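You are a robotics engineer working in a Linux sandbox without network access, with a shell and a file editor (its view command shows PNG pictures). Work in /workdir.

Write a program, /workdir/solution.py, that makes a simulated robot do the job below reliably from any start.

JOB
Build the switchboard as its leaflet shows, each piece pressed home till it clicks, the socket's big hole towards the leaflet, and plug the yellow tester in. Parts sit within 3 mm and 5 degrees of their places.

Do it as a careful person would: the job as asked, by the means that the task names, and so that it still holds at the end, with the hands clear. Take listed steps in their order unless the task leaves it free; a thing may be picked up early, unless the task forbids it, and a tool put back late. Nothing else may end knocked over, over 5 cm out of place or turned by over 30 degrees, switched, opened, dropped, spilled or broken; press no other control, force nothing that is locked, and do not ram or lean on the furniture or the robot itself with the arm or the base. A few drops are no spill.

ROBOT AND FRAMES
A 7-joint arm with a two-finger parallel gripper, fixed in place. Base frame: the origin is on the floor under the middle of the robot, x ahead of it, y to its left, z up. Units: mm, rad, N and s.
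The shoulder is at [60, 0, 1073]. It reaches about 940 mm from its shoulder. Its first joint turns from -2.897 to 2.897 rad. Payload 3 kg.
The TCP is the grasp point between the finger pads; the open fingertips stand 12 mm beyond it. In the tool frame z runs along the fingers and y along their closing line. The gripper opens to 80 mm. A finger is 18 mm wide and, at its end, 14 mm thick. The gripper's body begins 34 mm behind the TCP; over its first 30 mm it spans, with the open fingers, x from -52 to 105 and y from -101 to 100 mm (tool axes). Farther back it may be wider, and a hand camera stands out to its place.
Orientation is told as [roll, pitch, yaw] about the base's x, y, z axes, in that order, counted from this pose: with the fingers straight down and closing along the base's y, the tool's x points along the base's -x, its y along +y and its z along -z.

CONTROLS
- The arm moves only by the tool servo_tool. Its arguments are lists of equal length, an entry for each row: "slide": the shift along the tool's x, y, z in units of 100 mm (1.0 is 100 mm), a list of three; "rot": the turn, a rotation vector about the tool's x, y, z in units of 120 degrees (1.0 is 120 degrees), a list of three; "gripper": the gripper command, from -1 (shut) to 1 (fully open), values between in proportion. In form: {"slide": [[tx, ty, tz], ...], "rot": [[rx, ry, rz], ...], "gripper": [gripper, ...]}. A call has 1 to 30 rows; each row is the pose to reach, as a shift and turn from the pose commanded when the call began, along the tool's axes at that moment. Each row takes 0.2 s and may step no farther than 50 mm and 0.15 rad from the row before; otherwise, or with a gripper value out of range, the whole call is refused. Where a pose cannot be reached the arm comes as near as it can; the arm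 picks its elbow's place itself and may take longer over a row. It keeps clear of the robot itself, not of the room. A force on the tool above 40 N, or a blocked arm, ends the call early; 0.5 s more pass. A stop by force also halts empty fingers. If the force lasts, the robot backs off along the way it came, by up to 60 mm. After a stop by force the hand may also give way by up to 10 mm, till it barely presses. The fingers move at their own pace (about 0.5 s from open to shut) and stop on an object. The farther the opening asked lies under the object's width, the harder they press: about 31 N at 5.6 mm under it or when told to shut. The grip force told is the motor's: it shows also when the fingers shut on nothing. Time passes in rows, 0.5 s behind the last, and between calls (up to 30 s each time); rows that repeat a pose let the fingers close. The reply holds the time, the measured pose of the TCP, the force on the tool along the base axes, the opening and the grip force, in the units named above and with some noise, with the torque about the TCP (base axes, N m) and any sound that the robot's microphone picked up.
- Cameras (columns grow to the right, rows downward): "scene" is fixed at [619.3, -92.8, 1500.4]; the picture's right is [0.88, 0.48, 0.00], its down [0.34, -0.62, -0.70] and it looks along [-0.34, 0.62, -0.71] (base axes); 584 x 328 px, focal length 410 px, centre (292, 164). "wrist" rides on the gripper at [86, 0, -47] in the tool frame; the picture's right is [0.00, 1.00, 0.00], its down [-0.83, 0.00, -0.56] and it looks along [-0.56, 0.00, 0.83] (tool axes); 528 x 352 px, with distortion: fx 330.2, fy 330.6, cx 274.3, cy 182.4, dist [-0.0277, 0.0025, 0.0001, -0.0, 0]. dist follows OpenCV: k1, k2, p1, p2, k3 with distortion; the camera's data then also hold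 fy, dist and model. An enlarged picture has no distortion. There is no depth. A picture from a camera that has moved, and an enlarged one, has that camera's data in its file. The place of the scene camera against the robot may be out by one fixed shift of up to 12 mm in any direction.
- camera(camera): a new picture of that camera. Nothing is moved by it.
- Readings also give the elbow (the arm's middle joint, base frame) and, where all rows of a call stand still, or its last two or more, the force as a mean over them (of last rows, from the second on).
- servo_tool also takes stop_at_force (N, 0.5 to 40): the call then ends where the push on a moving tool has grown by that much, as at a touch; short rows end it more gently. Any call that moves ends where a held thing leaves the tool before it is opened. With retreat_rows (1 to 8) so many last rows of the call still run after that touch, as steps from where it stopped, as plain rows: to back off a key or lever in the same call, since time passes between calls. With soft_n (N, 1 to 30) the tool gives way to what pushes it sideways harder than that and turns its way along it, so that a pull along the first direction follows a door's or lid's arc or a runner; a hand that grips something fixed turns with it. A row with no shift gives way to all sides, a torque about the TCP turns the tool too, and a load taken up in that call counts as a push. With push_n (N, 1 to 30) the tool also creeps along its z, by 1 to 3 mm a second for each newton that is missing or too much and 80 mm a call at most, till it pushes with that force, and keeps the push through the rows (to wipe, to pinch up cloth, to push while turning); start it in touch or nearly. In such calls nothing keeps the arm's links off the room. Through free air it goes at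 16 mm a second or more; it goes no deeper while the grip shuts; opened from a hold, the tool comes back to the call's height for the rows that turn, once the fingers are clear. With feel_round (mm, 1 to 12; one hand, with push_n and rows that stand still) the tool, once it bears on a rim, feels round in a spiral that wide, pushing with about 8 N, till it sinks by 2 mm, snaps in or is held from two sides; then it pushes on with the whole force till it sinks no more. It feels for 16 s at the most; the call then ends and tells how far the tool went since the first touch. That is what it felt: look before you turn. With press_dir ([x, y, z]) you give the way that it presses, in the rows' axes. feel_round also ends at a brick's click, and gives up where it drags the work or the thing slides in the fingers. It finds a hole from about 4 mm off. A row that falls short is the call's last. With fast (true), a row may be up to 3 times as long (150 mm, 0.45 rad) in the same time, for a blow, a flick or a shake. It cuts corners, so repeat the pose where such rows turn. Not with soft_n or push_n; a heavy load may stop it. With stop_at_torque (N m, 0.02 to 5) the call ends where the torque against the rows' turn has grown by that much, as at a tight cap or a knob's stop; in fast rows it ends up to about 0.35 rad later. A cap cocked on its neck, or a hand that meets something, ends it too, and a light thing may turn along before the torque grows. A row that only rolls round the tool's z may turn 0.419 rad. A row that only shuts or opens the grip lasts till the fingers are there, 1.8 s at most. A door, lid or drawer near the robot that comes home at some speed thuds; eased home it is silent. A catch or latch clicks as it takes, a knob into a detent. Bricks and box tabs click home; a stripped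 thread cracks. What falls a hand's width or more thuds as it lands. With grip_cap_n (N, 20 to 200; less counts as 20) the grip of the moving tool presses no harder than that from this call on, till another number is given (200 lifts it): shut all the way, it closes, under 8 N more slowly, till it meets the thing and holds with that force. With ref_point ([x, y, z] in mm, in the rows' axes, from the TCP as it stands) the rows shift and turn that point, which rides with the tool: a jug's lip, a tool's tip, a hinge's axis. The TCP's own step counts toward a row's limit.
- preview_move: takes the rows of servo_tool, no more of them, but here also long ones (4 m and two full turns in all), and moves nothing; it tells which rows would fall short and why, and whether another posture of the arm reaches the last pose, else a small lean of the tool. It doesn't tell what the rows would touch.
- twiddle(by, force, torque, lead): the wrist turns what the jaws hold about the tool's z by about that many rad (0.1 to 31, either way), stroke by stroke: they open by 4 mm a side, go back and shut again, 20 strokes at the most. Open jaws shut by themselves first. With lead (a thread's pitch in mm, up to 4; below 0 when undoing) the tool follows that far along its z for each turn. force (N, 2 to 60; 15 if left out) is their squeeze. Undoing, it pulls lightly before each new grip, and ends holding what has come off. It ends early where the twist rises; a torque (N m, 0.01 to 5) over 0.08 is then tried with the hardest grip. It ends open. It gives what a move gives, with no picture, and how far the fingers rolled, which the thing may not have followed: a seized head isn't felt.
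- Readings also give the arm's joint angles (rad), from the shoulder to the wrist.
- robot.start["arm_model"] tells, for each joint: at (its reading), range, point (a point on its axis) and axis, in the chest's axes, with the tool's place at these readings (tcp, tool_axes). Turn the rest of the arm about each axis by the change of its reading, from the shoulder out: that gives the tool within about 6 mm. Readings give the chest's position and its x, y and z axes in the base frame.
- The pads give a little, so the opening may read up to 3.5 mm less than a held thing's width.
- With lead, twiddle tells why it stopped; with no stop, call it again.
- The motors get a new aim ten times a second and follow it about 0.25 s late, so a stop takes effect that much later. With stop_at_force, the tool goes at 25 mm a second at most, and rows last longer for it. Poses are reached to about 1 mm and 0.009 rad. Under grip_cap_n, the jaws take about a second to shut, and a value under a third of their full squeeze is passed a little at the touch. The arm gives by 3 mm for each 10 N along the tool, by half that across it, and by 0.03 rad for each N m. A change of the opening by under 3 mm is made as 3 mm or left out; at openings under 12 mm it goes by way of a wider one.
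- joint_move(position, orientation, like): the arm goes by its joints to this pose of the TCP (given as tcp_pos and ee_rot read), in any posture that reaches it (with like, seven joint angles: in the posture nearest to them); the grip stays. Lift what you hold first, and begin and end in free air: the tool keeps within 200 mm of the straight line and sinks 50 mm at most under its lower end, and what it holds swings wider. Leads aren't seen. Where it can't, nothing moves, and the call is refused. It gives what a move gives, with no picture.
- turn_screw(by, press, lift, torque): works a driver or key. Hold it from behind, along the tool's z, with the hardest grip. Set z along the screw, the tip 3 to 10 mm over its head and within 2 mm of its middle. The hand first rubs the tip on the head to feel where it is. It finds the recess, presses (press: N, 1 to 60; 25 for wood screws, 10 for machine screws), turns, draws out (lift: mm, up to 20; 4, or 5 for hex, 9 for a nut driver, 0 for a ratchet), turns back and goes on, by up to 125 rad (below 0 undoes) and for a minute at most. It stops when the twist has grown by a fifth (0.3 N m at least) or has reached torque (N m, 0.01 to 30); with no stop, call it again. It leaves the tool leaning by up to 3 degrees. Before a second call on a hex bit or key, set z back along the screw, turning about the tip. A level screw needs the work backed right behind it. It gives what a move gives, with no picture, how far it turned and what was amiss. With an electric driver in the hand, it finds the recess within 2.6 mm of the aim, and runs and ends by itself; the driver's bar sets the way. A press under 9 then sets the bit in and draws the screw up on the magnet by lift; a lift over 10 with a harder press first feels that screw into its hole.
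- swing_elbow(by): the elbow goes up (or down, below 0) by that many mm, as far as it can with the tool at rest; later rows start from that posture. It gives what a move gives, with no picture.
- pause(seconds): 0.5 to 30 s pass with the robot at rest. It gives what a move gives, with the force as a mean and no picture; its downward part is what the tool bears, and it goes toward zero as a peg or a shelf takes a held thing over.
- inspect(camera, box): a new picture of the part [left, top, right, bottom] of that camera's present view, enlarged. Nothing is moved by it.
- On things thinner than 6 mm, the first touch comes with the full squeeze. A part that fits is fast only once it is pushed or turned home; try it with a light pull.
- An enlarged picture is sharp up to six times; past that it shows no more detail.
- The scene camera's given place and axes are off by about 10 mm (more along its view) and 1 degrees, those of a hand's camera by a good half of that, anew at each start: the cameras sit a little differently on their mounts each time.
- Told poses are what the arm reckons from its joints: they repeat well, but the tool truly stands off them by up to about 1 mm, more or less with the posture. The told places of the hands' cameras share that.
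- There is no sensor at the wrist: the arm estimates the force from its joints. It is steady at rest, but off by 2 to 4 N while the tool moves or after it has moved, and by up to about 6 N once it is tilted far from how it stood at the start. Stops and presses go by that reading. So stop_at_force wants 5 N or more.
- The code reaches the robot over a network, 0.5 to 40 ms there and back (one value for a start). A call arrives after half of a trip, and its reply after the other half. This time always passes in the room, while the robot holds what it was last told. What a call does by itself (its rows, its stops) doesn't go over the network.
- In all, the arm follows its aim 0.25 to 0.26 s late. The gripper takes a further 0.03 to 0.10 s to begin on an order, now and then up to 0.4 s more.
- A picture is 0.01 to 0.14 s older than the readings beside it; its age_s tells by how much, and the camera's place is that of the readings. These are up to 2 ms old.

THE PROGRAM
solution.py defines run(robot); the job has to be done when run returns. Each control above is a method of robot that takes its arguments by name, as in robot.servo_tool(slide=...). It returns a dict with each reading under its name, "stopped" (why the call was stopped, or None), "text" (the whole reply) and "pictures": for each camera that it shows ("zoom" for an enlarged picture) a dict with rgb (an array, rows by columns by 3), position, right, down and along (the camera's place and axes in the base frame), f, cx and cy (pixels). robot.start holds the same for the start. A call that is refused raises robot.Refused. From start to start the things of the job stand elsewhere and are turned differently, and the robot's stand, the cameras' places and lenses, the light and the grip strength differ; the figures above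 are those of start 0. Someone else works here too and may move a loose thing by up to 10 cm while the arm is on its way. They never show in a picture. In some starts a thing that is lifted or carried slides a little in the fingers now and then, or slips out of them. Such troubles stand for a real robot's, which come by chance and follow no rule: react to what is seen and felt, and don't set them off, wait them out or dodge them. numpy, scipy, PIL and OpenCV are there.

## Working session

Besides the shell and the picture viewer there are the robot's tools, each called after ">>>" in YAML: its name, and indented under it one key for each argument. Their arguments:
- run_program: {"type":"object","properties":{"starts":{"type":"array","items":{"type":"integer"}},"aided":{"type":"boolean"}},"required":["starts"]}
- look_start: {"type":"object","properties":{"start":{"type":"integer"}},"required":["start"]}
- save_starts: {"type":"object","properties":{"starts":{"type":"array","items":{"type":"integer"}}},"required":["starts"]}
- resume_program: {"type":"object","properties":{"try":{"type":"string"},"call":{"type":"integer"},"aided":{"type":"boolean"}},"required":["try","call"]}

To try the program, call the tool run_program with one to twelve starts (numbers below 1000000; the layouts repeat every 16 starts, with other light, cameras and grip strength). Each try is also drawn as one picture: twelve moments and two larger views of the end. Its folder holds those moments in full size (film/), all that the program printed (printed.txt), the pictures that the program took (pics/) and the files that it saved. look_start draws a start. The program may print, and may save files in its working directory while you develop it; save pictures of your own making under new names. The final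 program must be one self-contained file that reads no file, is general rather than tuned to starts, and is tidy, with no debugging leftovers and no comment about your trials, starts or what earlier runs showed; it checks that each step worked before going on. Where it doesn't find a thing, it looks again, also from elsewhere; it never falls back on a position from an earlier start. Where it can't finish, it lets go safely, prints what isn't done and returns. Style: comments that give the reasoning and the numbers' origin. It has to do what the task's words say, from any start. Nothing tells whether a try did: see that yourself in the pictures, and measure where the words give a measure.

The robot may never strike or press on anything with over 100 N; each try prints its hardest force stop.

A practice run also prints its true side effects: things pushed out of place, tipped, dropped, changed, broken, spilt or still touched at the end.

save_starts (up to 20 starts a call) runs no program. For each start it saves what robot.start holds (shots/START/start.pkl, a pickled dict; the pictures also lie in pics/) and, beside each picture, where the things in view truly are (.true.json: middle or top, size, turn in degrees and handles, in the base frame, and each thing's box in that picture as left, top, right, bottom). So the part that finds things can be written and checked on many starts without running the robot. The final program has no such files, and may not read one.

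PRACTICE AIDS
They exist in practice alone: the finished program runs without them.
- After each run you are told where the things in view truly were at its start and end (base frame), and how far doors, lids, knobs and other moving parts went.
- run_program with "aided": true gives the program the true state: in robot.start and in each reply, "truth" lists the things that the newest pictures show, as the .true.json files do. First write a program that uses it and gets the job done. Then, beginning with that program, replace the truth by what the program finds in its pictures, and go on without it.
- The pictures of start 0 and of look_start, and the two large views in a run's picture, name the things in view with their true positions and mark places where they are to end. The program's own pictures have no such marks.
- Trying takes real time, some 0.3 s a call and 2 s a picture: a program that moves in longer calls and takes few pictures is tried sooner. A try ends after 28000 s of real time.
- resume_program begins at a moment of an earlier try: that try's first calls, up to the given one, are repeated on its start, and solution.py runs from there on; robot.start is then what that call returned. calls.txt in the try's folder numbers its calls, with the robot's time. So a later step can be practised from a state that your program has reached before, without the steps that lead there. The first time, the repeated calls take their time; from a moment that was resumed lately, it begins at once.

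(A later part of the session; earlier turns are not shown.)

```bash
cd /workdir; cat src/c_fit.py src/d0_box.py
```

```text
# ======================================================================
# Fitting shapes to the edges in pictures
# ======================================================================
class Lens:
    """How a camera truly sits and focuses, relative to what is told of it."""

    def __init__(self):
        self.error = np.zeros(7)        # shift, turn (the camera's axes), relative focal length
        self.expected = np.zeros(7)
        self.spread = np.array([6, 6, 8, 0.012, 0.012, 0.012, 0.01])    # as stated: some 6 mm, half a degree

    def freeze(self):
        """After the calibration, about an eighth of the doubt is left."""
        self.expected, self.spread = self.error.copy(), self.spread / 8

    @property
    def offset(self):
        return pose(self.error[:3], rotmat(self.error[3:6]))


class View:
    """One picture without distortion; `screens` are the (shape, pose) pairs of the hand in it."""

    def __init__(self, picture, lens, screens=()):
        self.rgb = np.asarray(picture['rgb'])
        self.smooth = cv2.GaussianBlur(self.rgb.astype(np.float32), (0, 0), 0.9)
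        axes = np.column_stack([picture[k] for k in ('right', 'down', 'along')])
        self.told = pose(picture['position'], Rotation.from_matrix(axes).as_matrix())
        self.told_f = float(picture['f'])
        self.centre = np.array([picture['cx'], picture['cy']], float) - 0.5
        self.size = np.array(self.rgb.shape[1::-1])
        self.lens, self.screens = lens, list(screens)

    @property
    def T(self):
        return self.told @ self.lens.offset

    @property
    def eye(self):
        return self.T[:3, 3]

    @property
    def f(self):
        return self.told_f * (1 + self.lens.error[6])

    def project(self, points):
        c = apply(inv(self.T), points)
        return c[..., :2] / np.maximum(c[..., 2:], 1.0) * self.f + self.centre

    def scale(self, points):
        """Pixels per mm at the points."""
        return self.f / np.maximum(apply(inv(self.T), points)[..., 2], 1.0)

    def shows(self, points, border=0):
        uv = self.project(points)
        return ((uv >= border) & (uv <= self.size - 1 - border)).all(-1)

    def ray(self, uv):
        xy = (np.asarray(uv, float) - self.centre) / self.f
        return unit(np.concatenate([xy, np.ones_like(xy[..., :1])], -1) @ self.T[:3, :3].T)

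    def on_level(self, uv, z):
        """The points at height z that show at the pixels uv."""
        ray = self.ray(uv)
        return self.eye + ray * ((z - self.eye[2]) / np.minimum(ray[..., 2:], -1e-6))


def hidden(points, eye, things):
    """Which points are behind one of the (shape, pose) pairs, seen from the eye."""
    mask = np.zeros(len(points), bool)
    rays = unit(points - eye)
    for shape, T in things:
        middle = apply(T, shape.middle) - eye
        near = ~mask & (np.linalg.norm(np.cross(rays, middle), axis=1) < shape.radius)
        if near.any():
            back = inv(T)
            mask[near] = shape.blocks(apply(back, points[near]), apply(back, eye))
    return mask


def seen_edges(view, shape, T, others=()):
    """Indices of the shape's edge points that the view shows."""
    eye = apply(inv(T), view.eye)
    towards = unit(eye - shape.points)
    face1, face2 = (shape.n1 * towards).sum(1), (shape.n2 * towards).sum(1)
    keep = np.where(shape.sharp, np.maximum(face1, face2) > 0.02, face1 * face2 < 0)
    keep &= np.abs((shape.tangents * towards).sum(1)) < 0.95
    index = np.flatnonzero(keep & view.shows(apply(T, shape.points), 4))
    index = index[~shape.blocks(shape.points[index], eye)]
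    return index[~hidden(apply(T, shape.points[index]), view.eye, list(others) + view.screens)]


def edge_candidates(view, points, halves, reach):
    """Search across each edge piece (middle, half vector) for steps of colour.

    Gives the pixels, the normals, and the offsets (mm) and strengths of the three best steps.
    """
    uv = view.project(points)
    along = view.project(points + halves) - uv
    normal = unit(along[:, ::-1] * [1, -1])
    scale = view.scale(points)
    span = np.maximum(reach * scale, 2.0)
    n = int(np.clip(span.max() * 1.4, 4, 40))
    steps = np.linspace(-1, 1, 2 * n + 1)[None] * (span[:, None] + 1)
    taps = np.linspace(-0.8, 0.8, 5)
    grid = (uv[:, None, None] + steps[:, :, None, None] * normal[:, None, None]
            + taps[None, None, :, None] * along[:, None, None]).astype(np.float32)
    grid = grid.reshape(len(uv), -1, 2)
    profile = cv2.remap(view.smooth, grid[..., 0], grid[..., 1], cv2.INTER_LINEAR,
                        borderMode=cv2.BORDER_REPLICATE).reshape(len(uv), -1, 5, 3).mean(2)
    pitch = (steps[:, 1] - steps[:, 0])[:, None, None]
    slope = np.gradient(profile, axis=1) / pitch / (profile.mean((1, 2), keepdims=True) + 15)
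    grey = slope.mean(2, keepdims=True)
    # A change of hue counts more than one of brightness, which shadows make too.
    strength = np.sqrt(grey[..., 0] ** 2 + 6 * ((slope - grey) ** 2).mean(2))
    left, mid, right = strength[:, :-2], strength[:, 1:-1], strength[:, 2:]
    peaks = np.where((mid > left) & (mid >= right), mid, 0)
    exact = steps[:, 1:-1] + pitch[:, 0] * np.clip(
        0.5 * (right - left) / np.maximum(2 * mid - left - right, 1e-9), -0.5, 0.5)
    best = np.argsort(-peaks, axis=1)[:, :3]
    offsets = np.take_along_axis(exact, best, 1) / scale[:, None]
    return uv, normal, offsets, np.take_along_axis(peaks, best, 1)


class Fit:
    """A shape's pose that is being fitted; `spread` says how far it may stray from the guess
    (mm along and rad about the axes, about the shape's middle)."""

    def __init__(self, shape, T, spread, axes=np.eye(3)):
        self.shape, self.T, self.guess = shape, T.copy(), T.copy()
        axes = block_diag(axes, axes)
        self.stiffness = axes / np.square(spread) @ axes.T
        self.support = 0.0      # share of the shown edges that lie on a step in the picture
        self.shown = 0.0        # mm of edge that the pictures show

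    def strayed(self):
        return np.r_[apply(self.T, self.shape.middle) - apply(self.guess, self.shape.middle),
                     rotvec(self.T[:3, :3] @ self.guess[:3, :3].T)]

    def nudge(self, step):
        middle = apply(self.T, self.shape.middle)
        self.T = pose(middle + step[:3], rotmat(step[3:])) @ pose(-middle) @ self.T


class Matches:
    """One shape's edge points in one view, with the steps found across them."""
    CLEAR_STEP = 0.02           # relative change per pixel; the grain gives about a quarter of it

    def __init__(self, view, fit, index, reach):
        self.view, self.fit, self.index = view, fit, index
        shape = fit.shape
        points = apply(fit.T, shape.points[index])
        halves = (shape.tangents[index] * shape.lengths[index, None] / 2) @ fit.T[:3, :3].T
        self.uv, self.normal, self.offsets, strength = edge_candidates(view, points, halves, reach)
        self.scale = view.scale(points)
        self.lengths = shape.lengths[index]
        self.clear = strength ** 2 / (strength ** 2 + self.CLEAR_STEP ** 2)
        self.trust = self.clear * np.sqrt(strength / (strength[:, :1] + 1e-9))

    def residuals(self, width):
        """Distance (mm) to the likeliest step, and its weight."""
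        now = self.view.project(apply(self.fit.T, self.fit.shape.points[self.index]))
        gaps = self.offsets - (((now - self.uv) * self.normal).sum(1) / self.scale)[:, None]
        width = np.maximum(width, 0.5 / self.scale)[:, None]
        weights = self.trust / (1 + (gaps / width) ** 2) ** 2
        best = weights.argmax(1)[:, None]
        return np.take_along_axis(gaps, best, 1)[:, 0], np.take_along_axis(weights, best, 1)[:, 0]

    def slopes(self):
        """How the residuals change with the shape's pose and with the lens's error."""
        T = self.view.T
        points = apply(self.fit.T, self.fit.shape.points[self.index])
        c = apply(inv(T), points)
        g = np.column_stack([self.normal, -(self.normal * c[:, :2]).sum(1) / c[:, 2]])
        world = g @ T[:3, :3].T
        arm = points - apply(self.fit.T, self.fit.shape.middle)
        return (np.hstack([world, np.cross(arm, world)]),
                np.column_stack([-g, -np.cross(c, g), (self.normal * c[:, :2]).sum(1)]))


def fit_edges(fits, views, reaches=(3.0, 1.5, 0.8), others=(), lens=None):
    """Move the shapes (and with `lens` the camera's mount) till their edges meet the pictures'.

    Robust Gauss-Newton; the search across the edges narrows with each entry of `reaches` (mm).
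    """
    n = 6 * len(fits)
    matches = []
    for reach in reaches:
        matches = []
        for view, (k, fit) in itertools.product(views, enumerate(fits)):
            rest = [(f.shape, f.T) for f in fits if f is not fit] + list(others)
            index = seen_edges(view, fit.shape, fit.T, rest)
            if len(index) >= 4:
                matches.append((k, Matches(view, fit, index, reach)))
        for width in reach * np.array([1.0, 0.7, 0.5, 0.35, 0.3]):
            H = block_diag(*[f.stiffness for f in fits], np.diag(lens.spread ** -2) if lens else np.eye(7))
            b = -H @ np.concatenate([f.strayed() for f in fits] + [lens.error - lens.expected if lens else np.zeros(7)])
            for k, m in matches:
                gaps, weights = m.residuals(width)
                J = np.zeros((len(gaps), n + 7))
                J[:, 6 * k:6 * k + 6], of_lens = m.slopes()
                if m.view.lens is lens:
                    J[:, n:] = of_lens
                weights = weights * m.lengths / 3 / np.maximum(2 * width, 1 / m.scale) ** 2
                H += J.T @ (J * weights[:, None])
                b += J.T @ (weights * gaps)
            step = np.linalg.solve(H, b)
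            for k, fit in enumerate(fits):
                fit.nudge(step[6 * k:6 * k + 6])
            if lens:
                lens.error += step[n:]
    for k, fit in enumerate(fits):
        own = [m for j, m in matches if j == k]
        fit.shown = sum(m.lengths.sum() for m in own)
        fit.support = sum(m.residuals(0.6)[1] @ m.lengths for m in own) / max(fit.shown, 1)
    return matches
# ======================================================================
# Finding the box, with no colour calibration yet
# ======================================================================
def level_map(view, image, T, xs, ys):
    """The image (one of the view's size) laid onto the plane z = 0 of T, and where it has data."""
    H = np.array([[view.f, 0, view.centre[0]], [0, view.f, view.centre[1]], [0, 0, 1]]) @ (inv(view.T) @ T)[:3]
    u, v, w = (h[0] * xs + h[1] * ys[:, None] + h[3] for h in H)
    u, v = (u / np.maximum(w, 1)).astype(np.float32), (v / np.maximum(w, 1)).astype(np.float32)
    valid = (w > 1) & (u >= 0) & (v >= 0) & (u <= view.size[0] - 1) & (v <= view.size[1] - 1)
    return cv2.remap(image, u, v, cv2.INTER_LINEAR, borderMode=cv2.BORDER_REPLICATE), valid


def whiteness(rgb):
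    """High on the bright, neutral box; low on the warm, darker table, whatever the colour cast."""
    log = np.log(rgb + 8)
    return (log[..., 2] - log[..., 0] + 0.4 * log[..., 1]).astype(np.float32)


def box_guesses(view, rim_z, centre, half, count):
    """Poses at which the box's outline is a step from white to not white all round, with their scores.

    A side that faces the camera ends at the wall's foot, any other at the rim.
    """
    cell, found = 3.5, []
    xs = np.arange(-half, half, cell)
    white = whiteness(view.smooth)
    for yaw in deg(np.arange(0, 180, 3)):
        T = pose((*centre[:2], rim_z)) @ turn('z', yaw)
        eye = apply(inv(T), view.eye)
        levels = [level_map(view, white, raised(T, dz), xs, xs) for dz in (0, -39)]
        pieces = []
        # In cells the box's half sizes are 34 (along x, axis 1) and 12 (along y, axis 0).
        for axis, reach, places in ((0, 12, (-22, 0, 22)), (1, 34, (0,))):
            strips = [np.where(valid, cv2.blur(flat, (21, 1) if axis == 0 else (1, 21)), np.nan) for flat, valid in levels]
            for sign in (1, -1):
                steps = [np.roll(s, -sign * (reach - 1), axis) - np.roll(s, -sign * (reach + 1), axis) for s in strips]
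                facing = sign * (eye[1 - axis] - np.expand_dims(xs, 1 - axis)) > reach * cell
                step = np.nan_to_num(np.clip(np.where(facing, steps[1], steps[0]), -0.2, 0.45), nan=0.1)
                pieces += [np.roll(step, k, 1 - axis) for k in places]
        flat = levels[0][0]
        patchy = np.sqrt(np.maximum(cv2.blur(flat ** 2, (64, 20)) - cv2.blur(flat, (64, 20)) ** 2, 0))
        score = (np.mean(pieces, 0) - 0.5 * patchy).astype(np.float32)
        peaks = (score == cv2.dilate(score, np.ones((15, 15)))) & (score > 0.12)
        found += [(score[i, j], T @ shift(xs[j], xs[i])) for i, j in zip(*np.nonzero(peaks))]
    guesses = []
    for score, T in sorted(found, key=lambda f: -f[0]):
        if len(guesses) < count and all(apart(T, other)[0] > 40 for _, other in guesses):
            guesses.append((score, T))
    return guesses


def find_box(view, rim_z, centre, half):
    """The best fit of the box within `half` mm of the centre and its score, from 0 to 1."""
    best, best_score = None, 0.0
    for outline, T in box_guesses(view, rim_z, centre, half, 3):
        if T[:2, 1] @ T[:2, 3] < 0:         # the leaflet stands on the side away from the robot
            T = T @ turn('z', np.pi)
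        fit = Fit(BOX, T, (20, 20, 10, 0.01, 0.01, 0.1))
        fit_edges([fit], [view], (5, 3, 2))
        score = outline / 0.45 * min(fit.support / 0.5, 1)
        if score > best_score:
            best, best_score = fit.T, score
    return best, best_score


def peg_pixel(view, guess):
    """Where a dark dot with white all round shows within 22 mm of the guessed point, or None."""
    xs = np.arange(-32, 32.1, 0.5)
    grey, valid = level_map(view, view.smooth.mean(2), pose(guess), xs, xs)
    grey = cv2.GaussianBlur(grey, (0, 0), 2)
    around = np.min([np.roll(grey, (int(round(y)), int(round(x))), (0, 1)) for x, y, _ in ring(13, 0)], axis=0)
    dot = (around - grey) * (np.hypot(xs, xs[:, None]) < 22) * ndimage.binary_erosion(valid, iterations=14)
    if dot.max() < 0.2 * np.percentile(grey, 90):
        return None
    blobs = ndimage.label(dot > 0.5 * dot.max())[0]
    i, j = ndimage.center_of_mass(blobs == blobs.flat[dot.argmax()])
    return view.project(guess + [xs[0] + 0.5 * j, xs[0] + 0.5 * i, 0])


def calibrate(views, guess, lens):
    """The box's pose and the hand camera's mount, from views of the box from several sides.

    The box's many parallel edges allow false fits a few mm apart, so its two pegs come first.
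    The views are taken in one by one, so that each new one is already predicted well.
    """
    x, sightings = np.r_[guess[:3, 3], heading(guess[:3, 0]), lens.error], []
    first, spread = x.copy(), np.r_[20, 20, 20, 0.05, lens.spread]

    def box(x):
        return pose(x[:3]) @ turn('z', x[3])

    def misfit(x):
        lens.error = x[4:].copy()
        return np.concatenate([(view.project(apply(box(x), peg)) - uv) / 0.7 for view, peg, uv in sightings]
                              + [(x - first) / spread])

    for view, peg in itertools.product(views, [(*peg, 2.0) for peg in PEGS]):
        uv = peg_pixel(view, apply(box(x), peg))
        if uv is not None:
            sightings.append((view, peg, uv))
            x = least_squares(misfit, x, loss='soft_l1', x_scale=spread).x
            lens.error = x[4:].copy()
    fit = Fit(BOX, box(x), (20, 20, 20, 0.002, 0.002, 0.1))
    fit_edges([fit], views, (2.5, 1.5, 0.8, 0.8), lens=lens)
    return fit
```

```bash
cd /workdir; cat src/d1_colour.py src/d2_find.py src/f_scene.py
```

```text
# ======================================================================
# Colours
# ======================================================================
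# Measured against the box's white: log(R/G), log(B/G), log brightness, and the spreads of
# saturation, hue and brightness. Shade moves the brightness a lot and the hue hardly at all.
MATERIALS = {'table': (0.14, -0.22, -0.75, 0.045, 0.022, 0.55), 'wood': (0.27, -0.36, -0.95, 0.06, 0.03, 0.5),
             'brown': (0.26, -0.14, -0.95, 0.07, 0.035, 0.4), 'dark': (-0.03, 0.055, -1.15, 0.055, 0.025, 0.4),
             'white': (0.004, -0.01, -0.15, 0.03, 0.022, 0.33), 'blue': (-0.37, 0.48, -0.9, 0.19, 0.08, 0.5),
             'green': (-0.58, -0.4, -0.8, 0.22, 0.09, 0.5), 'red': (0.95, -0.12, -0.9, 0.26, 0.13, 0.5),
             'yellow': (0.21, -1.05, -0.6, 0.28, 0.06, 0.5), 'orange': (0.54, -0.66, -1.0, 0.2, 0.08, 0.4)}
# Small features take on some of the colour round them.
BLENDS = {'brass': ('yellow', 'orange', 'wood'), 'glass': ('red', 'orange')}
LABEL = {name: k for k, name in enumerate([*MATERIALS, *BLENDS, 'hole'])}
NOTHING = 255


def box_white(views, board):
    """The colour of the box's rim in this light and to this camera."""
    spots = apply(board, [(x, y, 0) for x in (-113, -101, 101, 113) for y in (-30, -15, 34)])
    samples = []
    for view in views:
        u, v = view.project(spots[view.shows(spots, 2) & ~hidden(spots, view.eye, view.screens)]).round().astype(int).T
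        samples.append(view.smooth[v, u])
    return np.median(np.vstack(samples), axis=0)


def classify(view, white):
    """Note on the view how likely each pixel is to show each material."""
    rgb = view.smooth / white.astype(np.float32)
    log, light = np.log(rgb + 0.03), np.log(rgb.mean(2) + 0.03)
    red, blue = log[..., 0] - log[..., 1], log[..., 2] - log[..., 1]
    odds = []
    for a, b, l, saturation, hue, brightness in MATERIALS.values():
        cos, sin = unit(np.array([a, b])).tolist()
        gap = ((((red - a) * cos + (blue - b) * sin) / saturation) ** 2
               + (((blue - b) * cos - (red - a) * sin) / hue) ** 2 + ((light - l) / brightness) ** 2)
        odds.append((1 + gap / 6) ** -4.5 / np.sqrt(saturation * hue * brightness))    # long tails
    odds = np.array(odds, np.float32)
    odds /= odds.sum(0)
    # A hole is whatever is much darker than its surroundings.
    hole = np.clip((cv2.dilate(light, np.ones((9, 9))) - light - 0.2) * 2, 0, 1)
    blends = [sum(odds[LABEL[name]] for name in names) for names in BLENDS.values()]
    view.odds = [*odds, *blends, np.maximum(hole, odds[LABEL['dark']])]
    view.covered = cv2.dilate(np.uint8(labels(view, view.screens) != NOTHING), np.ones((13, 13))) > 0
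    return view


def paint(image, shape, eye, pixels):
    """Draw the shape's labels as seen from the eye; `pixels` maps the shape's points to the image's.

    All shapes are stacked along their z, which gives the order of drawing.
    """
    patches = [(s.corners, s.colour) for s in shape.solids]
    for corners, colour in patches + shape.marks if eye[2] > shape.middle[2] else patches[::-1]:
        outline = cv2.convexHull(np.round(pixels(corners) * 16).clip(-1e6, 1e6).astype(np.int32))
        cv2.fillConvexPoly(image, outline, LABEL[colour], shift=4)
    return image


def labels(view, things):
    """The picture that the (shape, pose) pairs would give, as labels."""
    image = np.full(view.rgb.shape[:2], NOTHING, np.uint8)
    for shape, T in things:
        if (apply(inv(view.T) @ T, shape.corners)[:, 2] > 5).all():
            paint(image, shape, apply(inv(T), view.eye), lambda points: view.project(apply(T, points)))
    return image


class Evidence:
    """What a view says for each colour, from -1 to 1, once the known things are accounted for."""
    # Strong colours are rarely there by chance, so they count more.
    WEIGHT = np.array([{'blue': 2, 'green': 2, 'red': 2, 'orange': 4, 'glass': 4}.get(name, 1) for name in LABEL],
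                      np.float32)

    def __init__(self, view, known):
        self.view, self.known = view, known
        self.behind = [labels(view, [thing]) for thing in known]
        self.maps = {}

    def of(self, label):
        if label not in self.maps:
            expected = cv2.dilate(np.uint8(np.any([image == label for image in self.behind], axis=0)), np.ones((3, 3)))
            weights = 2 * self.view.odds[label] - 1
            self.maps[label] = np.where(expected, np.minimum(weights, 0), weights) * ~self.view.covered
        return self.maps[label]

    def weigh(self, shape, T):
        """Evidence (mm2) that the shape is at this pose, and the most there could be."""
        image = labels(self.view, [(shape, T)])
        v, u = np.nonzero((image != NOTHING) & ~self.view.covered)
        stride = len(u) // 1500 + 1
        v, u = v[::stride], u[::stride]
        middle = apply(T, shape.middle)
        front = hidden(self.view.on_level(np.column_stack([u, v]), middle[2]), self.view.eye, self.known)
        v, u = v[~front], u[~front]
        own, area = image[v, u], stride / self.view.scale(middle) ** 2
        total = sum(self.WEIGHT[k] * self.of(k)[v[own == k], u[own == k]].sum() for k in np.unique(own))
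        return total * area, self.WEIGHT[own].sum() * area


# ======================================================================
# Finding loose parts
# ======================================================================
def resting(shape, R):
    """The shape turned by R, its middle over the origin and its lowest corner at height 0."""
    T = R @ pose(-shape.middle)
    return raised(T, -apply(T, shape.corners)[:, 2].min())


def spun(R, step, period=360):
    return [turn('z', angle) @ R for angle in deg(np.arange(0, period, step))]


# A module lies on the edges of its plate and its foot, 86 degrees from upright. The tester's
# pins differ in length by 4.7 mm, so it stands on them 12 degrees aslant.
LYING, ON_PINS = deg(86), turn('x', deg(11.9))
LEVEL, OVERTURNED = np.eye(4), turn('y', np.pi)
MODULE_TURNS = (spun(LEVEL, 12, 180) + spun(turn('y', LYING), 12) + spun(turn('x', LYING), 15)
                + spun(OVERTURNED, 15, 180))
TURNS = {GRID: spun(LEVEL, 3), COVER: spun(LEVEL, 3, 180), PIN_BLOCK: spun(LEVEL, 10),
         SOCKET: spun(LEVEL, 10) + spun(OVERTURNED, 10, 90)
         + [R for spin in spun(LEVEL, 90) for R in spun(turn('y', LYING) @ spin, 15)]}
KEY_COLOURS = {GRID: ['dark'], COVER: ['brown'], TESTER: ['yellow'], PIN_BLOCK: ['wood'], SOCKET: ['white'],
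               LAMP: ['green'], POWER: ['red'], BELL: ['blue'], SWITCH: ['white'], BREAKER: ['orange', 'dark']}


def seeds(shape, evidence, plane, xs, ys):
    """Points of the plane's raster where the views agree on a patch of the shape's telling colour."""
    cell = xs[1] - xs[0]
    for colour in KEY_COLOURS[shape]:
        total, count = 0.0, 0.5
        for e in evidence:
            flat, valid = level_map(e.view, np.maximum(e.of(LABEL[colour]), 0), plane, xs, ys)
            total, count = total + flat * valid, count + valid
        patch = cv2.GaussianBlur((total / count).astype(np.float32), (0, 0), shape.radius / 3 / cell)
        size = int(shape.radius * 1.3 / cell) | 1
        i, j = np.nonzero((patch == cv2.dilate(patch, np.ones((size, size)))) & (patch > 0.005))
        for k in np.argsort(-patch[i, j])[:4]:
            if patch[i[k], j[k]] > 0.35 * patch.max():
                yield apply(plane, (xs[j[k]], ys[i[k]], 0))


def matches(shape, evidence, spot, floor):
    """Slide the shape's pictures, one for each way it may lie on the floor, over the views round the spot."""
    cell, slack, half_height = (3.0, 40, shape.middle[2]) if shape in (GRID, COVER) else (2.0, 11, 14)
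    n = int(shape.radius * 1.25 / cell)
    xs = np.arange(-n - slack, n + slack + 1) * cell
    plane = pose((*spot[:2], floor + half_height))
    grid = apply(plane, np.stack([*np.meshgrid(xs[::2], xs[::2]), np.zeros((len(xs[::2]),) * 2)], -1))
    used = sorted({LABEL[s.colour] for s in shape.solids} | {LABEL[colour] for _, colour in shape.marks})
    windows = []
    for e in evidence:
        if e.view.shows(plane[:3, 3], -shape.radius / 2):
            front = hidden(grid.reshape(-1, 3), e.view.eye, e.known).reshape(grid.shape[:2])
            flats = [level_map(e.view, e.of(k), plane, xs, xs) for k in used]
            shown = flats[0][1] & ~front.repeat(2, 0).repeat(2, 1)[:len(xs), :len(xs)]
            window = np.dstack([flat * shown for flat, _ in flats]).astype(np.float32)
            windows.append((np.maximum(window, 0).sum(), e.view.eye - plane[:3, 3], window))
    found = []
    for R in TURNS.get(shape, MODULE_TURNS) if windows else ():
        T = raised(resting(shape, R), -half_height)
        score = 0.0
        for _, eye, window in sorted(windows, key=lambda w: -w[0])[:4]:
            def pixels(points):
                p = apply(T, points)
                return (eye + (p - eye) * eye[2] / (eye[2] - p[:, 2:]))[:, :2] / cell + n
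            image = paint(np.full((2 * n + 1,) * 2, NOTHING, np.uint8), shape, apply(inv(T), eye), pixels)
            template = (image[..., None] == used) * Evidence.WEIGHT[used]
            score = score + cv2.matchTemplate(window, template, cv2.TM_CCORR)
        i, j = np.unravel_index(score.argmax(), score.shape)
        found.append((score[i, j], plane @ shift((j - slack) * cell, (i - slack) * cell) @ T))
    return found


class Sighting:
    """A pose fitted to the views' edges, and how well colours and edges bear it out."""

    def __init__(self, shape, guess, evidence, spread=(8, 8, 5, 0.15, 0.15, 0.2), reaches=(4, 2, 1)):
        middle = apply(guess, shape.middle)
        evidence = [e for e in evidence if e.view.shows(middle, -shape.radius * e.view.scale(middle) / 2)]
        evidence = sorted(evidence, key=lambda e: -e.view.scale(middle))[:5]
        fit = Fit(shape, guess, spread)
        if evidence:
            fit_edges([fit], [e.view for e in evidence], reaches, evidence[0].known)
        self.T, self.support = fit.T, fit.support
        self.weight, self.area = np.sum([(0, 0)] + [e.weigh(shape, fit.T) for e in evidence], axis=0)
        self.share = self.weight / (self.area + 100)
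        self.score = self.weight * self.support

    @property
    def sound(self):
        """Deep shade spoils the colours, so edges alone will do where nearly all of them fit."""
        return (self.share > 0.3 and self.support > 0.2) or (self.share > -0.1 and self.support > 0.55)


def alike(A, B):
    distance, angle = apart(A, B)
    return distance < 8 and angle < 0.3


def find_part(shape, evidence, spots, floor):
    """The best sighting of the shape resting on the floor near one of the spots, or None."""
    guesses = sorted((m for spot in spots for m in matches(shape, evidence, spot, floor)), key=lambda m: -m[0])
    tried = []
    for score, T in guesses:
        if len(tried) < 8 and score > 0.7 * guesses[0][0] and not any(alike(T, other) for other in tried):
            tried.append(T)
    if shape is COVER:      # it lies on its rest, or hangs off it at either end or side
        hanging = [raised(resting(shape, turn(axis, angle)), -REST_HEIGHT[COVER] - dz) for dz in (0, 2)
                   for axis, angle in (('x', 0), ('x', 0.07), ('x', -0.07), ('y', 0.04), ('y', -0.04))]
        tried = tried[:2] + [T @ other for T in tried[:1] for other in hanging]
    best = max((Sighting(shape, T, evidence) for T in tried), key=lambda s: s.score, default=None)
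    if best and shape in (GRID, SOCKET, PIN_BLOCK):     # only the holes tell their spins apart
        spins = spun(LEVEL, 180 if shape is GRID else 90)
        best = max((Sighting(shape, best.T @ spin, evidence, reaches=(2.5, 1.5, 1)) for spin in spins), key=lambda s: s.score)
    return best


def find_tester(evidence, spots, floor):
    """The tester may lean on anything, so it is sought in space: first as a yellow ball, then
    its axis, then which end has the pins and how it is spun."""
    steps = np.arange(-42, 43, 3.0)
    block = np.stack(np.meshgrid(steps, steps, floor + np.arange(14, 100, 3.0)), -1).reshape(-1, 3)
    points = np.vstack([block + spot * [1, 1, 0] for spot in spots])
    votes = np.zeros(len(points))
    for e in evidence:
        shown = np.flatnonzero(e.view.shows(points))
        shown = shown[~hidden(points[shown], e.view.eye, e.known)]
        if len(shown):
            size = int(np.median(e.view.scale(points[shown])) * 1.8 * TESTER_RADIUS)
            u, v = e.view.project(points[shown]).round().astype(int).T
            votes[shown] += cv2.blur(e.of(LABEL['yellow']), (size, size))[v, u] + 0.2
    middle = pose(points[votes.argmax()])
    axes = [R for tilt in deg(np.arange(0, 91, 15)) for R in spun(turn('y', tilt), 15 / max(np.sin(tilt), 0.04))]
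    guesses = [middle @ R @ pose(-TESTER_BODY.middle) for R in axes]
    spread = (6, 6, 6, 0.3, 0.3, 0.3)
    bodies = sorted((Sighting(TESTER_BODY, T, evidence, spread, (4, 2)) for T in guesses), key=lambda s: -s.score)
    distinct = [body for k, body in enumerate(bodies[:25])
                if all(abs(body.T[:3, 2] @ other.T[:3, 2]) < np.cos(0.15) for other in bodies[:k])]
    tried = []
    for body, flip in itertools.product(distinct[:3], (LEVEL, shift(z=TESTER_TOP) @ OVERTURNED)):
        spins = [Sighting(TESTER, body.T @ flip @ spin, evidence, spread, (1.5,)) for spin in spun(LEVEL, 20)]
        tried += sorted(spins, key=lambda s: -s.score)[:2]
    found = [Sighting(TESTER, s.T, evidence, spread, (2.5, 1.5, 1)) for s in tried]
    return max((s for s in found if apply(s.T, TESTER.corners)[:, 2].min() > floor - 4), key=lambda s: s.score, default=None)


# ======================================================================
# What is where
# ======================================================================
class Part:
    """One loose thing: its shape, where it belongs on the board, and where it was last seen."""

    def __init__(self, name, shape, seat=None):
        self.name, self.shape, self.seat = name, shape, seat
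        self.T = None
        self.mounted = False

    @property
    def middle(self):
        return apply(self.T, self.shape.middle)


def kit():
    """The parts in the leaflet's order; the slots run from the LIGHTS end, the socket takes two."""
    modules = [('first light switch', SWITCH), ('second light switch', SWITCH), ('bell button', BELL),
               ('circuit breaker', BREAKER), ('pilot lamp', LAMP), ('power switch', POWER)]
    foot = GRID_TOP - FLANGE[0]
    return ([Part('grid', GRID, np.eye(4))]
            + [Part(name, shape, shift((k - 3.5) * PITCH, 0, foot)) for k, (name, shape) in enumerate(modules)]
            + [Part('socket', SOCKET, shift(3 * PITCH, 0, foot)), Part('cover', COVER, np.eye(4)),
               Part('tester', TESTER, shift(3 * PITCH, 0, foot + FLANGE[1]))])


class Scene:
    """The board, the parts, the walls and a map of all else that stands on the table."""
    LEAFLET_SLOPE = 265 / 193           # its height over its depth
    UNKNOWN = 60.0                      # the height allowed for what is no part of the kit

    def __init__(self, board):
        self.board = board
        self.parts = kit()
        self.block = Part('pin block', PIN_BLOCK)
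        self.white = None
        self.rest = None                # the middle of the higher of the two rests
        # Till the table has been mapped, keep over the box and the way to it.
        self.wall, self.leaflet = -260.0, 140.0
        self.clutter = np.full((len(Terrain.YS), len(Terrain.XS)), 75, np.float32)

    @property
    def table(self):
        return raised(self.board, -BOX_HEIGHT)

    def things(self, without=()):
        """The (shape, pose) pairs of the box and of the parts whose places are known."""
        return [(BOX, self.board)] + [(part.shape, part.T) for part in self.parts + [self.block]
                                      if part.T is not None and part not in without]

    def built(self):
        """The box and all that is mounted on it, as one shape."""
        mounted = [(part.shape, inv(self.board) @ part.T) for part in self.parts if part.mounted]
        return Shape(BOX.solids + [solid.moved(T) for shape, T in mounted for solid in shape.solids],
                     [(apply(T, outline), colour) for shape, T in mounted for outline, colour in shape.marks])

    def terrain(self, without=(), extra=()):
        x, y = np.meshgrid(Terrain.XS, Terrain.YS)
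        heights = np.where(y > self.leaflet, np.maximum(self.clutter, (y - self.leaflet) * self.LEAFLET_SLOPE + 5),
                           self.clutter)
        heights[(x < self.wall) | (y > self.leaflet + 195)] = 2000
        return Terrain(self.table, heights.astype(np.float32), self.things(without) + list(extra))

    def evidence(self, views, without=()):
        return [Evidence(view, self.things(without)) for view in views]

    def _flat(self, view, image):
        flat, valid = level_map(view, np.float32(image), self.table, Terrain.XS, Terrain.YS)
        return flat, valid & (level_map(view, np.uint8(view.covered), self.table, Terrain.XS, Terrain.YS)[0] == 0)

    def find_walls(self, views):
        """The wall and the leaflet begin where no view shows table any more."""
        table = np.max([np.prod(self._flat(view, view.odds[LABEL['table']]), axis=0) for view in views], axis=0) > 0.6
        columns = table[(Terrain.YS > -300) & (Terrain.YS < 150)].mean(0) > 0.15
        rows = table[:, np.abs(Terrain.XS) < 120].mean(1) > 0.15
        self.wall, self.leaflet = Terrain.XS[columns].min(), Terrain.YS[rows & (Terrain.YS < 250)].max()

    def locate(self, part, views, near=None):
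        """Look for the part in the views, all over the table or only near a point."""
        evidence = self.evidence(views, [part])
        xs, ys = np.arange(self.wall + 10, 460, 3.0), np.arange(-360, self.leaflet - 8, 3.0)
        floor = self.table[2, 3] + REST_HEIGHT.get(part.shape, 0)
        spots = [near] if near is not None else list(seeds(part.shape, evidence, raised(self.table, 16), xs, ys))
        if not spots:
            return None
        best = find_tester(evidence, spots, floor) if part.shape is TESTER else find_part(part.shape, evidence, spots, floor)
        return best if best and best.sound else None

    def locate_all(self, views):
        """Big and strongly coloured parts first: what they explain can't be taken for another."""
        loose = sorted((part for part in self.parts + [self.block] if not part.mounted),
                       key=lambda part: list(KEY_COLOURS).index(part.shape))
        for part in loose:      # most are where they were last seen
            sighting = part.T is not None and Sighting(part.shape, part.T, self.evidence(views, [part]))
            part.T = sighting.T if sighting and sighting.sound and sighting.share > 0.5 else None
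        for part in loose:
            if part.T is None:
                sighting = self.locate(part, views)
                part.T = sighting and sighting.T
        tester = self.parts[-1]
        if not tester.mounted and tester.T is not None and tester.T[2, 2] > np.cos(deg(6)):
            self.block.T = tester.T @ shift(z=-PIN_BLOCK.high[2])      # only in its block does it stand straight
        if self.rest is None and self.parts[0].T is not None:
            self.rest = apply(inv(self.table), self.parts[0].middle)

    def map_clutter(self, views):
        """Heights for what is neither bare table nor a known thing."""
        votes, hidden_by_known = [], False
        for view in views:
            known = cv2.dilate(np.uint8(labels(view, self.things()) != NOTHING), np.ones((5, 5)))
            known, valid = self._flat(view, known)
            hidden_by_known |= valid & (known > 0)
            # Near the brown cover and base, the table takes on their glow and looks like wood.
            groups = [('table',), ('wood', 'orange', 'brown'), ('white',), tuple(MATERIALS)]
            votes.append([cv2.blur(self._flat(view, sum(view.odds[LABEL[name]] for name in group))[0], (3, 3))
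                          * (valid & (known == 0)) for group in groups])
        table, wood, white, seen = np.max(votes, axis=0)
        # The tape across the table is white but flat.
        across = (Terrain.YS > -300) & (Terrain.YS < self.leaflet)
        tape = ndimage.binary_dilation((white[across] > 0.3).sum(0) > 0.5 * (seen[across] > 0.5).sum(0) + 30, iterations=3)
        bare = (table > 0.45) | ((seen < 0.5) & hidden_by_known) | (tape & (white + table > 0.4))
        low = ndimage.binary_opening(~bare, np.ones((4, 4)))
        tall = ndimage.binary_opening(low & (table + wood < 0.6), np.ones((6, 6)))
        x, y = np.meshgrid(Terrain.XS, Terrain.YS)
        by_grid = np.hypot(x - self.rest[0], y - self.rest[1]) < 105 if self.rest is not None else True
        wooden = np.where(by_grid, REST_HEIGHT[GRID], REST_HEIGHT[COVER])
        self.clutter = np.where(tall, self.UNKNOWN, np.where(low, wooden, Terrain.BARE)).astype(np.float32)
```

```bash
cd /workdir; cat src/e_arm.py src/g_hand.py src/h_pilot.py
```

```text
# ======================================================================
# The arm's kinematics and bulk
# ======================================================================
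DOWN = np.diag([-1.0, 1.0, -1.0, 1.0])      # the tool's axes at roll = pitch = yaw = 0
TIP = 12.0                                  # the fingertips beyond the TCP
PAD = 3.0                                   # the pads' middle beyond the TCP


def tool_pose(reading):
    return pose(reading['tcp_pos'], Rotation.from_euler('xyz', reading['ee_rot']).as_matrix()) @ DOWN


def turns(axis, angles):
    """Rotation matrices for an array of angles."""
    i, j = {'y': (2, 0), 'z': (0, 1)}[axis]
    R = np.zeros(np.shape(angles) + (3, 3)) + np.eye(3)
    R[..., i, i] = R[..., j, j] = np.cos(angles)
    R[..., j, i] = np.sin(angles)
    R[..., i, j] = -R[..., j, i]
    return R


class Arm:
    """Joints turn about z, y, z, y, z, y, z of the upright arm; lengths come from arm_model."""
    AXES = 'zyzyzyz'
    # Balls (x, y, z, radius) round the elbow, the forearm with its bulge, and the wrist.
    BALLS = {3: [(0, 0, 0, 90), (-82, 0, 90, 70)],
             4: [(0, 0, -230, 65), (0, 60, -160, 45), (0, 85, -90, 45), (0, 70, 0, 65)],
             5: [(0, 0, 0, 62), (-88, 0, 15, 55), (-88, 0, -40, 58)]}

    def __init__(self, start):
        model = start['arm_model']
        points, axes = np.array(model['point'] + [model['tcp']], float), np.array(model['axis'], float)
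        for i in range(6, -1, -1):          # turn every joint back to zero, from the hand inwards
            R = rotmat(-unit(axes[i]) * model['at'][i])
            points[i + 1:] = (points[i + 1:] - points[i]) @ R.T + points[i]
        self.shoulder = points[0] + start['chest position']
        self.links = np.diff(points, axis=0) * [1, 0, 1]
        self.upper = points[3] - points[1]
        self.fore = points[5] - points[3]
        self.hand = points[7] - points[5]
        self.limits = np.array(model['range'], float)

    def frames(self, q):
        """The seven links' frames and the tool's."""
        T, frames = pose(self.shoulder), []
        for axis, angle, link in zip(self.AXES, q, self.links):
            frames.append(T @ turn(axis, angle))
            T = frames[-1] @ pose(link)
        return frames + [T]

    def balls(self, q):
        frames = self.frames(q)
        return np.array([[*apply(frames[k], b[:3]), b[3]] for k, balls in self.BALLS.items() for b in balls])

    def postures(self, T):
        """Joint angles that reach the tool pose, in closed form for a sweep of the last joint."""
        q7 = np.tile(np.arange(*self.limits[6], 0.025), 2)
        branch = np.repeat([1, -1], len(q7) // 2)
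        R6 = T[:3, :3] @ turns('z', -q7)
        reach = T[:3, 3] - R6 @ self.hand - self.shoulder
        a, b = np.linalg.norm(self.upper), np.linalg.norm(self.fore)
        stretched = np.arctan2(self.upper[0], self.upper[2]) - np.arctan2(self.fore[0], self.fore[2])
        with np.errstate(invalid='ignore'):
            q4 = stretched + np.arccos(((reach ** 2).sum(1) - a * a - b * b) / (2 * a * b))
            v4 = turns('y', -q4) @ self.upper + self.fore
            v6 = np.einsum('nji,nj->ni', R6, reach)
            q6 = wrap(branch * np.arccos(v4[:, 2] / np.hypot(v6[:, 0], v6[:, 2])) - np.arctan2(v6[:, 0], v6[:, 2]))
            u = np.einsum('nij,nj->ni', turns('y', q6), v6)
            q5 = wrap(np.arctan2(0, v4[:, 0]) - np.arctan2(u[:, 1], u[:, 0]))
            R3 = R6 @ turns('y', -q6) @ turns('z', -q5) @ turns('y', -q4)
            q1, q3 = np.arctan2(R3[:, 1, 2], R3[:, 0, 2]), np.arctan2(R3[:, 2, 1], -R3[:, 2, 0])
            q2 = np.arccos(np.clip(R3[:, 2, 2], -1, 1))
            q = np.vstack([np.column_stack([q1, q2, q3, q4, q5, q6, q7]),
                           np.column_stack([wrap(q1 + np.pi), -q2, wrap(q3 + np.pi), q4, q5, q6, q7])])
            # Keep 0.12 rad from the stops, and the elbow bent enough for a sound force reading.
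            ok = ((q > self.limits[:, 0] + 0.12) & (q < self.limits[:, 1] - 0.12)).all(1)
            return q[ok & (q[:, 3] > stretched + 0.25) & (np.abs(q[:, 2]) < 1.4)]

    def strain(self, q):
        """How awkward postures are: elbow aside, forearm rolled, near a stop or stretched."""
        room = np.minimum(q - self.limits[:, 0], self.limits[:, 1] - q)
        return (q[..., 2] ** 2 + 0.15 * q[..., 4] ** 2 + 8 * (np.maximum(0.45 - room, 0) ** 2).sum(-1)
                + 4 * np.maximum(1.1 - q[..., 3], 0) ** 2)


def skin(solids, spacing):
    """Points all over the solids' surfaces, about `spacing` mm apart."""
    points = []
    for solid in solids:
        for a, b, c in solid.corners[ConvexHull(solid.corners).simplices]:
            n = int(max(np.linalg.norm(b - a), np.linalg.norm(c - a), np.linalg.norm(c - b)) / spacing * 1.5) + 1
            i, j = np.triu_indices(n + 1)
            points.append(a + np.outer(i / n, b - a) + np.outer((n - j) / n, c - a))
    points = np.vstack(points)
    thinned = points[np.unique(np.floor(points / spacing), axis=0, return_index=True)[1]]
    return np.vstack([thinned] + [s.corners for s in solids])


# The hand in tool axes: stated sizes, completed from pictures and from touching a table with it.
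# The finger is the one on +y, with its pad at y = 0.
FINGER = Shape([Solid(rect(9, 7.25, TIP, y=7.25) + rect(10.5, 13.25, -24, y=13.25) + rect(10.5, 13.25, -36, y=13.25))])
HAND = Shape([Solid(rect(19, 98, -34) + rect(26, 102, -64) + rect(32, 104, -100) + rect(32, 104, -150)),
              brick(-53, -25, -45, 45, -90, -44),                                     # block on its back
              Solid([(x, y, z) for x, z in ((99, -42), (74, -54), (90, -78), (107, -62)) for y in (-14, 14)]),
              Solid([(x, y, z) for x, z in ((85, -60), (90, -75), (25, -82), (25, -100)) for y in (-7, 7)]),
              lathe([(47, -100), (47, -165)], 'white')], step=50)
FINGER_SKIN, HAND_SKIN = skin(FINGER.solids, 3.5), skin(HAND.solids, 7.0)
CAMERA = pose((86, 0, -47), np.column_stack([(0, 1, 0), (-0.8271, 0, -0.562), (-0.562, 0, 0.8271)]))


def finger_poses(opening):
    return [turn('z', a) @ shift(y=opening / 2) for a in (0, np.pi)]


def finger_points(opening):
    return np.vstack([apply(T, FINGER_SKIN) for T in finger_poses(opening)])


def hand_points(opening):
    return np.vstack([finger_points(opening), HAND_SKIN])


class Terrain:
    """Heights of all that stands on the table, on a raster in the table's frame.

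    A pose that is clear of it can always be left, and reached, straight up.
    """
    CELL = 1.5
    XS, YS = np.arange(-520, 720, CELL), np.arange(-640, 420, CELL)
    MARGINS = (1.5, 3.0, 4.5, 7.5, 12.0, 18.0)
    BARE = -1000.0
    BOWL = np.vstack([ring(1, 0, n=12), ring(0.7, -0.7, n=8), [(0, 0, -1)]])    # a ball's lower half

    def __init__(self, table, heights=None, things=()):
        self.table, self.back = table, inv(table)
        self.heights = (np.full((len(self.YS), len(self.XS)), self.BARE, np.float32)
                        if heights is None else heights.copy())
        for shape, T in things:
            for solid in shape.solids:
                self._draw(solid, self.back @ T)
        self.grown, grown, last = [], self.heights, 0.0
        for margin in self.MARGINS:
            size = 2 * int(round((margin - last) / self.CELL)) + 1
            grown, last = cv2.dilate(grown, cv2.getStructuringElement(cv2.MORPH_ELLIPSE, (size, size))), margin
            self.grown.append(grown)

    def _draw(self, solid, T):
        i, j = self.cells(apply(T, solid.corners))
        rows, cols = slice(i.min(), i.max() + 1), slice(j.min(), j.max() + 1)
        normals = solid.planes[:, :3] @ T[:3, :3].T
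        offsets = solid.planes[:, 3] - normals @ T[:3, 3] - 0.4
        nz = np.where(np.abs(normals[:, 2]) < 1e-6, 1e-6, normals[:, 2])
        z = -(self.XS[cols, None] * normals[:, 0] + self.YS[rows, None, None] * normals[:, 1] + offsets) / nz
        top, bottom = z[..., nz > 0].min(-1), z[..., nz < 0].max(-1)
        self.heights[rows, cols] = np.maximum(self.heights[rows, cols], np.where(top > bottom, top, self.BARE))

    @classmethod
    def cells(cls, local):
        return tuple(np.clip((local[..., k] - axis[0]) / cls.CELL + 0.5, 0, len(axis) - 1).astype(int)
                     for k, axis in ((1, cls.YS), (0, cls.XS)))

    def height_at(self, points):
        """The top of what stands under the points, in the base frame."""
        return self.table[2, 3] + np.maximum(self.heights[self.cells(apply(self.back, points))], 0)

    def room(self, points, T=np.eye(4)):
        """The largest margin (mm) that the points keep from all things; the bare table is none of them."""
        local = apply(self.back @ T, points)
        cells, z, kept = self.cells(local), local[:, 2], 0.0
        for margin, grown in zip(self.MARGINS, self.grown):
            if (grown[cells] + 0.7 * margin > z).any():
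                break
            kept = margin
        return kept

    def lowest(self, points, T=np.eye(4)):
        """The height of the lowest point over the table."""
        return float((points @ T[2, :3]).min() + T[2, 3] - self.table[2, 3])

    def clears_balls(self, balls, margin=10.0):
        points = (balls[:, None, :3] + (balls[:, None, 3:] + margin) * self.BOWL).reshape(-1, 3)
        return bool((points[:, 2] > self.height_at(points)).all())

# ======================================================================
# Driving the robot
# ======================================================================
class Trouble(Exception):
    """A step did not go as planned; the scene has to be looked at anew."""


class Hand:
    """The robot's controls in base-frame terms."""

    def __init__(self, robot):
        self.robot, self.reading = robot, robot.start
        self.arm, self.lens = Arm(robot.start), Lens()
        self.asked = 80.0               # the opening last asked for
        self.clicks = 0

    @property
    def T(self):
        return tool_pose(self.reading)

    @property
    def q(self):
        return np.array(self.reading['joint angles'], float)

    @property
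    def opening(self):
        return float(self.reading['grip_width'])

    @property
    def force(self):
        return np.array(self.reading['contact_force'], float)

    def _note(self, reply):
        self.reading = reply
        heard = reply['text'].partition('heard:')[2]
        self.clicks += 'snap' in heard or 'click' in heard
        return reply['stopped']

    def rows(self, poses, **options):
        """Run through poses given in the tool's present axes; tells why the call stopped, if it did."""
        return self._note(self.robot.servo_tool(
            slide=[(T[:3, 3] / 100).tolist() for T in poses],
            rot=[(rotvec(T) / deg(120)).tolist() for T in poses],
            gripper=[float(np.clip(self.asked / 40 - 1, -1, 1))] * len(poses), **options))

    def line(self, T, step=20.0, **options):
        """Go straight to a pose, in rows of `step` mm."""
        goal = inv(self.T) @ T
        distance, angle = apart(np.eye(4), goal)
        n = int(np.clip(np.ceil(max(distance / step, angle / 0.1)), 1, 30))
        return self.rows([between(np.eye(4), goal, (k + 1) / n) for k in range(n)], **options)

    def settle(self, T):
        """Take out what the arm falls short of a pose by."""
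        for _ in range(3):
            distance, angle = apart(self.T, T)
            if distance < 0.3 and angle < 0.003:
                break
            self.line(T)

    def feel(self, T, step=2.0, force=8.0):
        """Go slowly towards a pose till something is touched; tells by how much it fell short."""
        self.line(T, step, stop_at_force=force)
        return apart(self.T, T)[0]

    def press(self, force, **options):
        """Push straight down, giving way to the sides, then take the load off again."""
        down = (-UP @ self.T[:3, :3]).tolist()
        self.rows([np.eye(4)] * 8, push_n=force, press_dir=down, **options)
        deepest = self.T
        self.rows([pose(-0.25 * max(self.force[2], 0) * np.array(down))])     # the arm gives 0.3 mm a newton
        return deepest

    def jump(self, q):
        """Go by the joints to a posture."""
        T = self.arm.frames(q)[-1]
        angles = Rotation.from_matrix((T @ DOWN)[:3, :3]).as_euler('xyz')
        return self._note(self.robot.joint_move(position=T[:3, 3].tolist(), orientation=angles.tolist(),
                                                like=q.tolist()))

    def set_opening(self, opening):
        self.asked = float(np.clip(opening, 0, 80))
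        return self.rows([np.eye(4)])

    def wait(self, seconds=0.5):
        return self._note(self.robot.pause(seconds=seconds))

    def picture(self, points=None, border=10.0):
        """A picture of the hand camera, enlarged to the points and `border` mm round them."""
        lens = self.robot.start['pictures']['wrist']
        size = np.array(lens['rgb'].shape[1::-1])
        low, high = np.zeros(2), size
        if points is not None:
            c = apply(inv(self.T @ CAMERA @ self.lens.offset), points)
            depth = np.maximum(c[:, 2:], 20.0)
            uv = c[:, :2] / depth * lens['f'] + [lens['cx'], lens['cy']]
            half = (uv.max(0) - uv.min(0)) / 2 + border * lens['f'] / depth.min()
            half = size / 2 * np.clip((half / size * 2).max(), 1 / 6, 1)
            middle = np.clip((uv.max(0) + uv.min(0)) / 2, half, size - half)
            low, high = middle - half, middle + half
        reply = self.robot.inspect(camera='wrist', box=[int(round(v)) for v in (*low, *high)])
        fingers = [(FINGER, self.T @ T) for T in finger_poses(self.opening)]
        return View(reply['pictures']['zoom'], self.lens, fingers)



# ======================================================================
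# Moving through the room
# ======================================================================
class Pilot:
    """Plans and drives the ways between poses, clear of `terrain`."""

    def __init__(self, hand):
        self.hand, self.arm = hand, hand.arm
        self.terrain = None
        self.load = np.zeros((0, 3))    # points of what is held, in tool axes

    def posture(self, T, terrain=None):
        """The least awkward posture that reaches the pose with the arm in the clear, or None."""
        postures = self.arm.postures(T)
        order = np.argsort(self.arm.strain(postures) + 0.03 * ((postures - self.hand.q) ** 2).sum(1))
        for q in postures[order[:60:5]]:
            if (terrain or self.terrain).clears_balls(self.arm.balls(q)):
                return q
        return None

    def _leg(self, start, end):
        """Postures on the way between two: the wrist turns as its joints do, the TCP goes straight."""
        n = int(np.ceil(np.abs(end - start).max() / 0.7 + 1e-6))
        first, last = (self.arm.frames(q)[-1][:3, 3] for q in (start, end))
        way = []
        for t in np.arange(1, n) / n:
            q = start + t * (end - start)
            others = self.arm.postures(pose(first + t * (last - first), self.arm.frames(q)[-1][:3, :3]))
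            gaps = np.linalg.norm(others - q, axis=1)
            way.append(others[gaps.argmin()] if len(others) and gaps.min() < 0.7 else q)
        return way + [end]

    def _clear(self, way):
        points = np.vstack([hand_points(self.hand.opening), self.load])
        for start, end in zip(way, way[1:]):
            for t in np.linspace(0, 1, int(np.abs(end - start).max() / 0.03) + 2):
                q = start + t * (end - start)
                T = self.arm.frames(q)[-1]
                if (self.terrain.room(points, T) < 12 or self.terrain.lowest(points, T) < 15
                        or not self.terrain.clears_balls(self.arm.balls(q), 0)):
                    return False
        return True

    def travel(self, goal):
        """Go to a pose in free air, as low as is safe: straight, else over the top, else by way
        of the open space in front of the box."""
        here = self.hand.T
        hub = apply(self.terrain.table, (0, -170, 0))
        for by_hub, lift in sorted(itertools.product((False, True), (0, 20, 40, 70, 110, 160, 220)),
                                   key=lambda option: option[1] + 100 * option[0]):
            level = min(here[2, 3], goal[2, 3]) + lift
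            first, last = (raised(T, max(level - T[2, 3], 0)) for T in (here, goal))
            corners = [first, last]
            if by_hub:
                hub[2] = max(first[2, 3], last[2, 3])
                corners[1:1] = [pose(hub, first[:3, :3]), pose(hub, last[:3, :3])]
            stops = [self.posture(T) for T in corners]
            if first[2, 3] == here[2, 3]:
                stops[0] = self.hand.q
            if any(q is None for q in stops):
                continue
            way = stops[:1] + [q for a, b in zip(stops, stops[1:]) for q in self._leg(a, b)]
            if self._clear(way):
                break
        else:
            raise Trouble('no free way for the arm')
        if first[2, 3] > here[2, 3]:
            self.go(first)
        for q in self._leg(self.hand.q, way[1]) + way[2:]:
            if self.hand.jump(q):
                raise Trouble('a move was stopped: ' + str(self.hand.reading['stopped']))
        if last[2, 3] > goal[2, 3]:
            self.go(goal)

    def go(self, T, **options):
        """A straight move that nothing should stop."""
        stopped = self.hand.line(T, **options)
        if stopped:
            raise Trouble('a move was stopped: ' + str(stopped))

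    def aim(self, target, distance, direction=None, yaw=None, occluders=(), spots=()):
        """Bring the camera `distance` mm from the target, looking about along `direction` and with
        the hand about at `yaw`, if given, and with the spots not hidden by the occluders."""
        options = []
        slants = [(0, 0)] + list(itertools.product((12, 24, 36, 48), range(0, 360, 30)))
        for slant, side in deg(slants):
            along = np.array([np.sin(slant) * np.cos(side), np.sin(slant) * np.sin(side), -np.cos(slant)])
            eye = target - distance * along
            cost = 3 * angle_between(along, direction) if direction is not None else 3 * abs(slant - deg(24))
            if len(spots):
                cost += 6 * hidden(spots, eye, occluders).mean()
            for angle in deg(np.arange(0, 360, 20)):
                right = unit(np.cross((np.cos(angle), np.sin(angle), 0), along))
                T = pose(eye, np.column_stack([right, np.cross(along, right), along])) @ inv(CAMERA)
                turned = abs(wrap(angle - (heading(-self.hand.T[:3, 0]) if yaw is None else yaw)))
                options.append((cost + (0.3 if yaw is None else 1) * turned + 0.8 * angle_between(T[:3, 2], -UP), T))
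        points, best, best_cost = hand_points(self.hand.opening), None, np.inf
        for cost, T in sorted(options, key=lambda option: option[0]):
            if cost >= best_cost:
                break
            if self.terrain.room(points, T) >= 18 and self.terrain.lowest(points, T) > 25:
                q = self.posture(T)
                if q is not None and cost + 0.5 * self.arm.strain(q) < best_cost:
                    best, best_cost = T, cost + 0.5 * self.arm.strain(q)
        if best is None:
            raise Trouble('no place to look from')
        self.travel(best)
```

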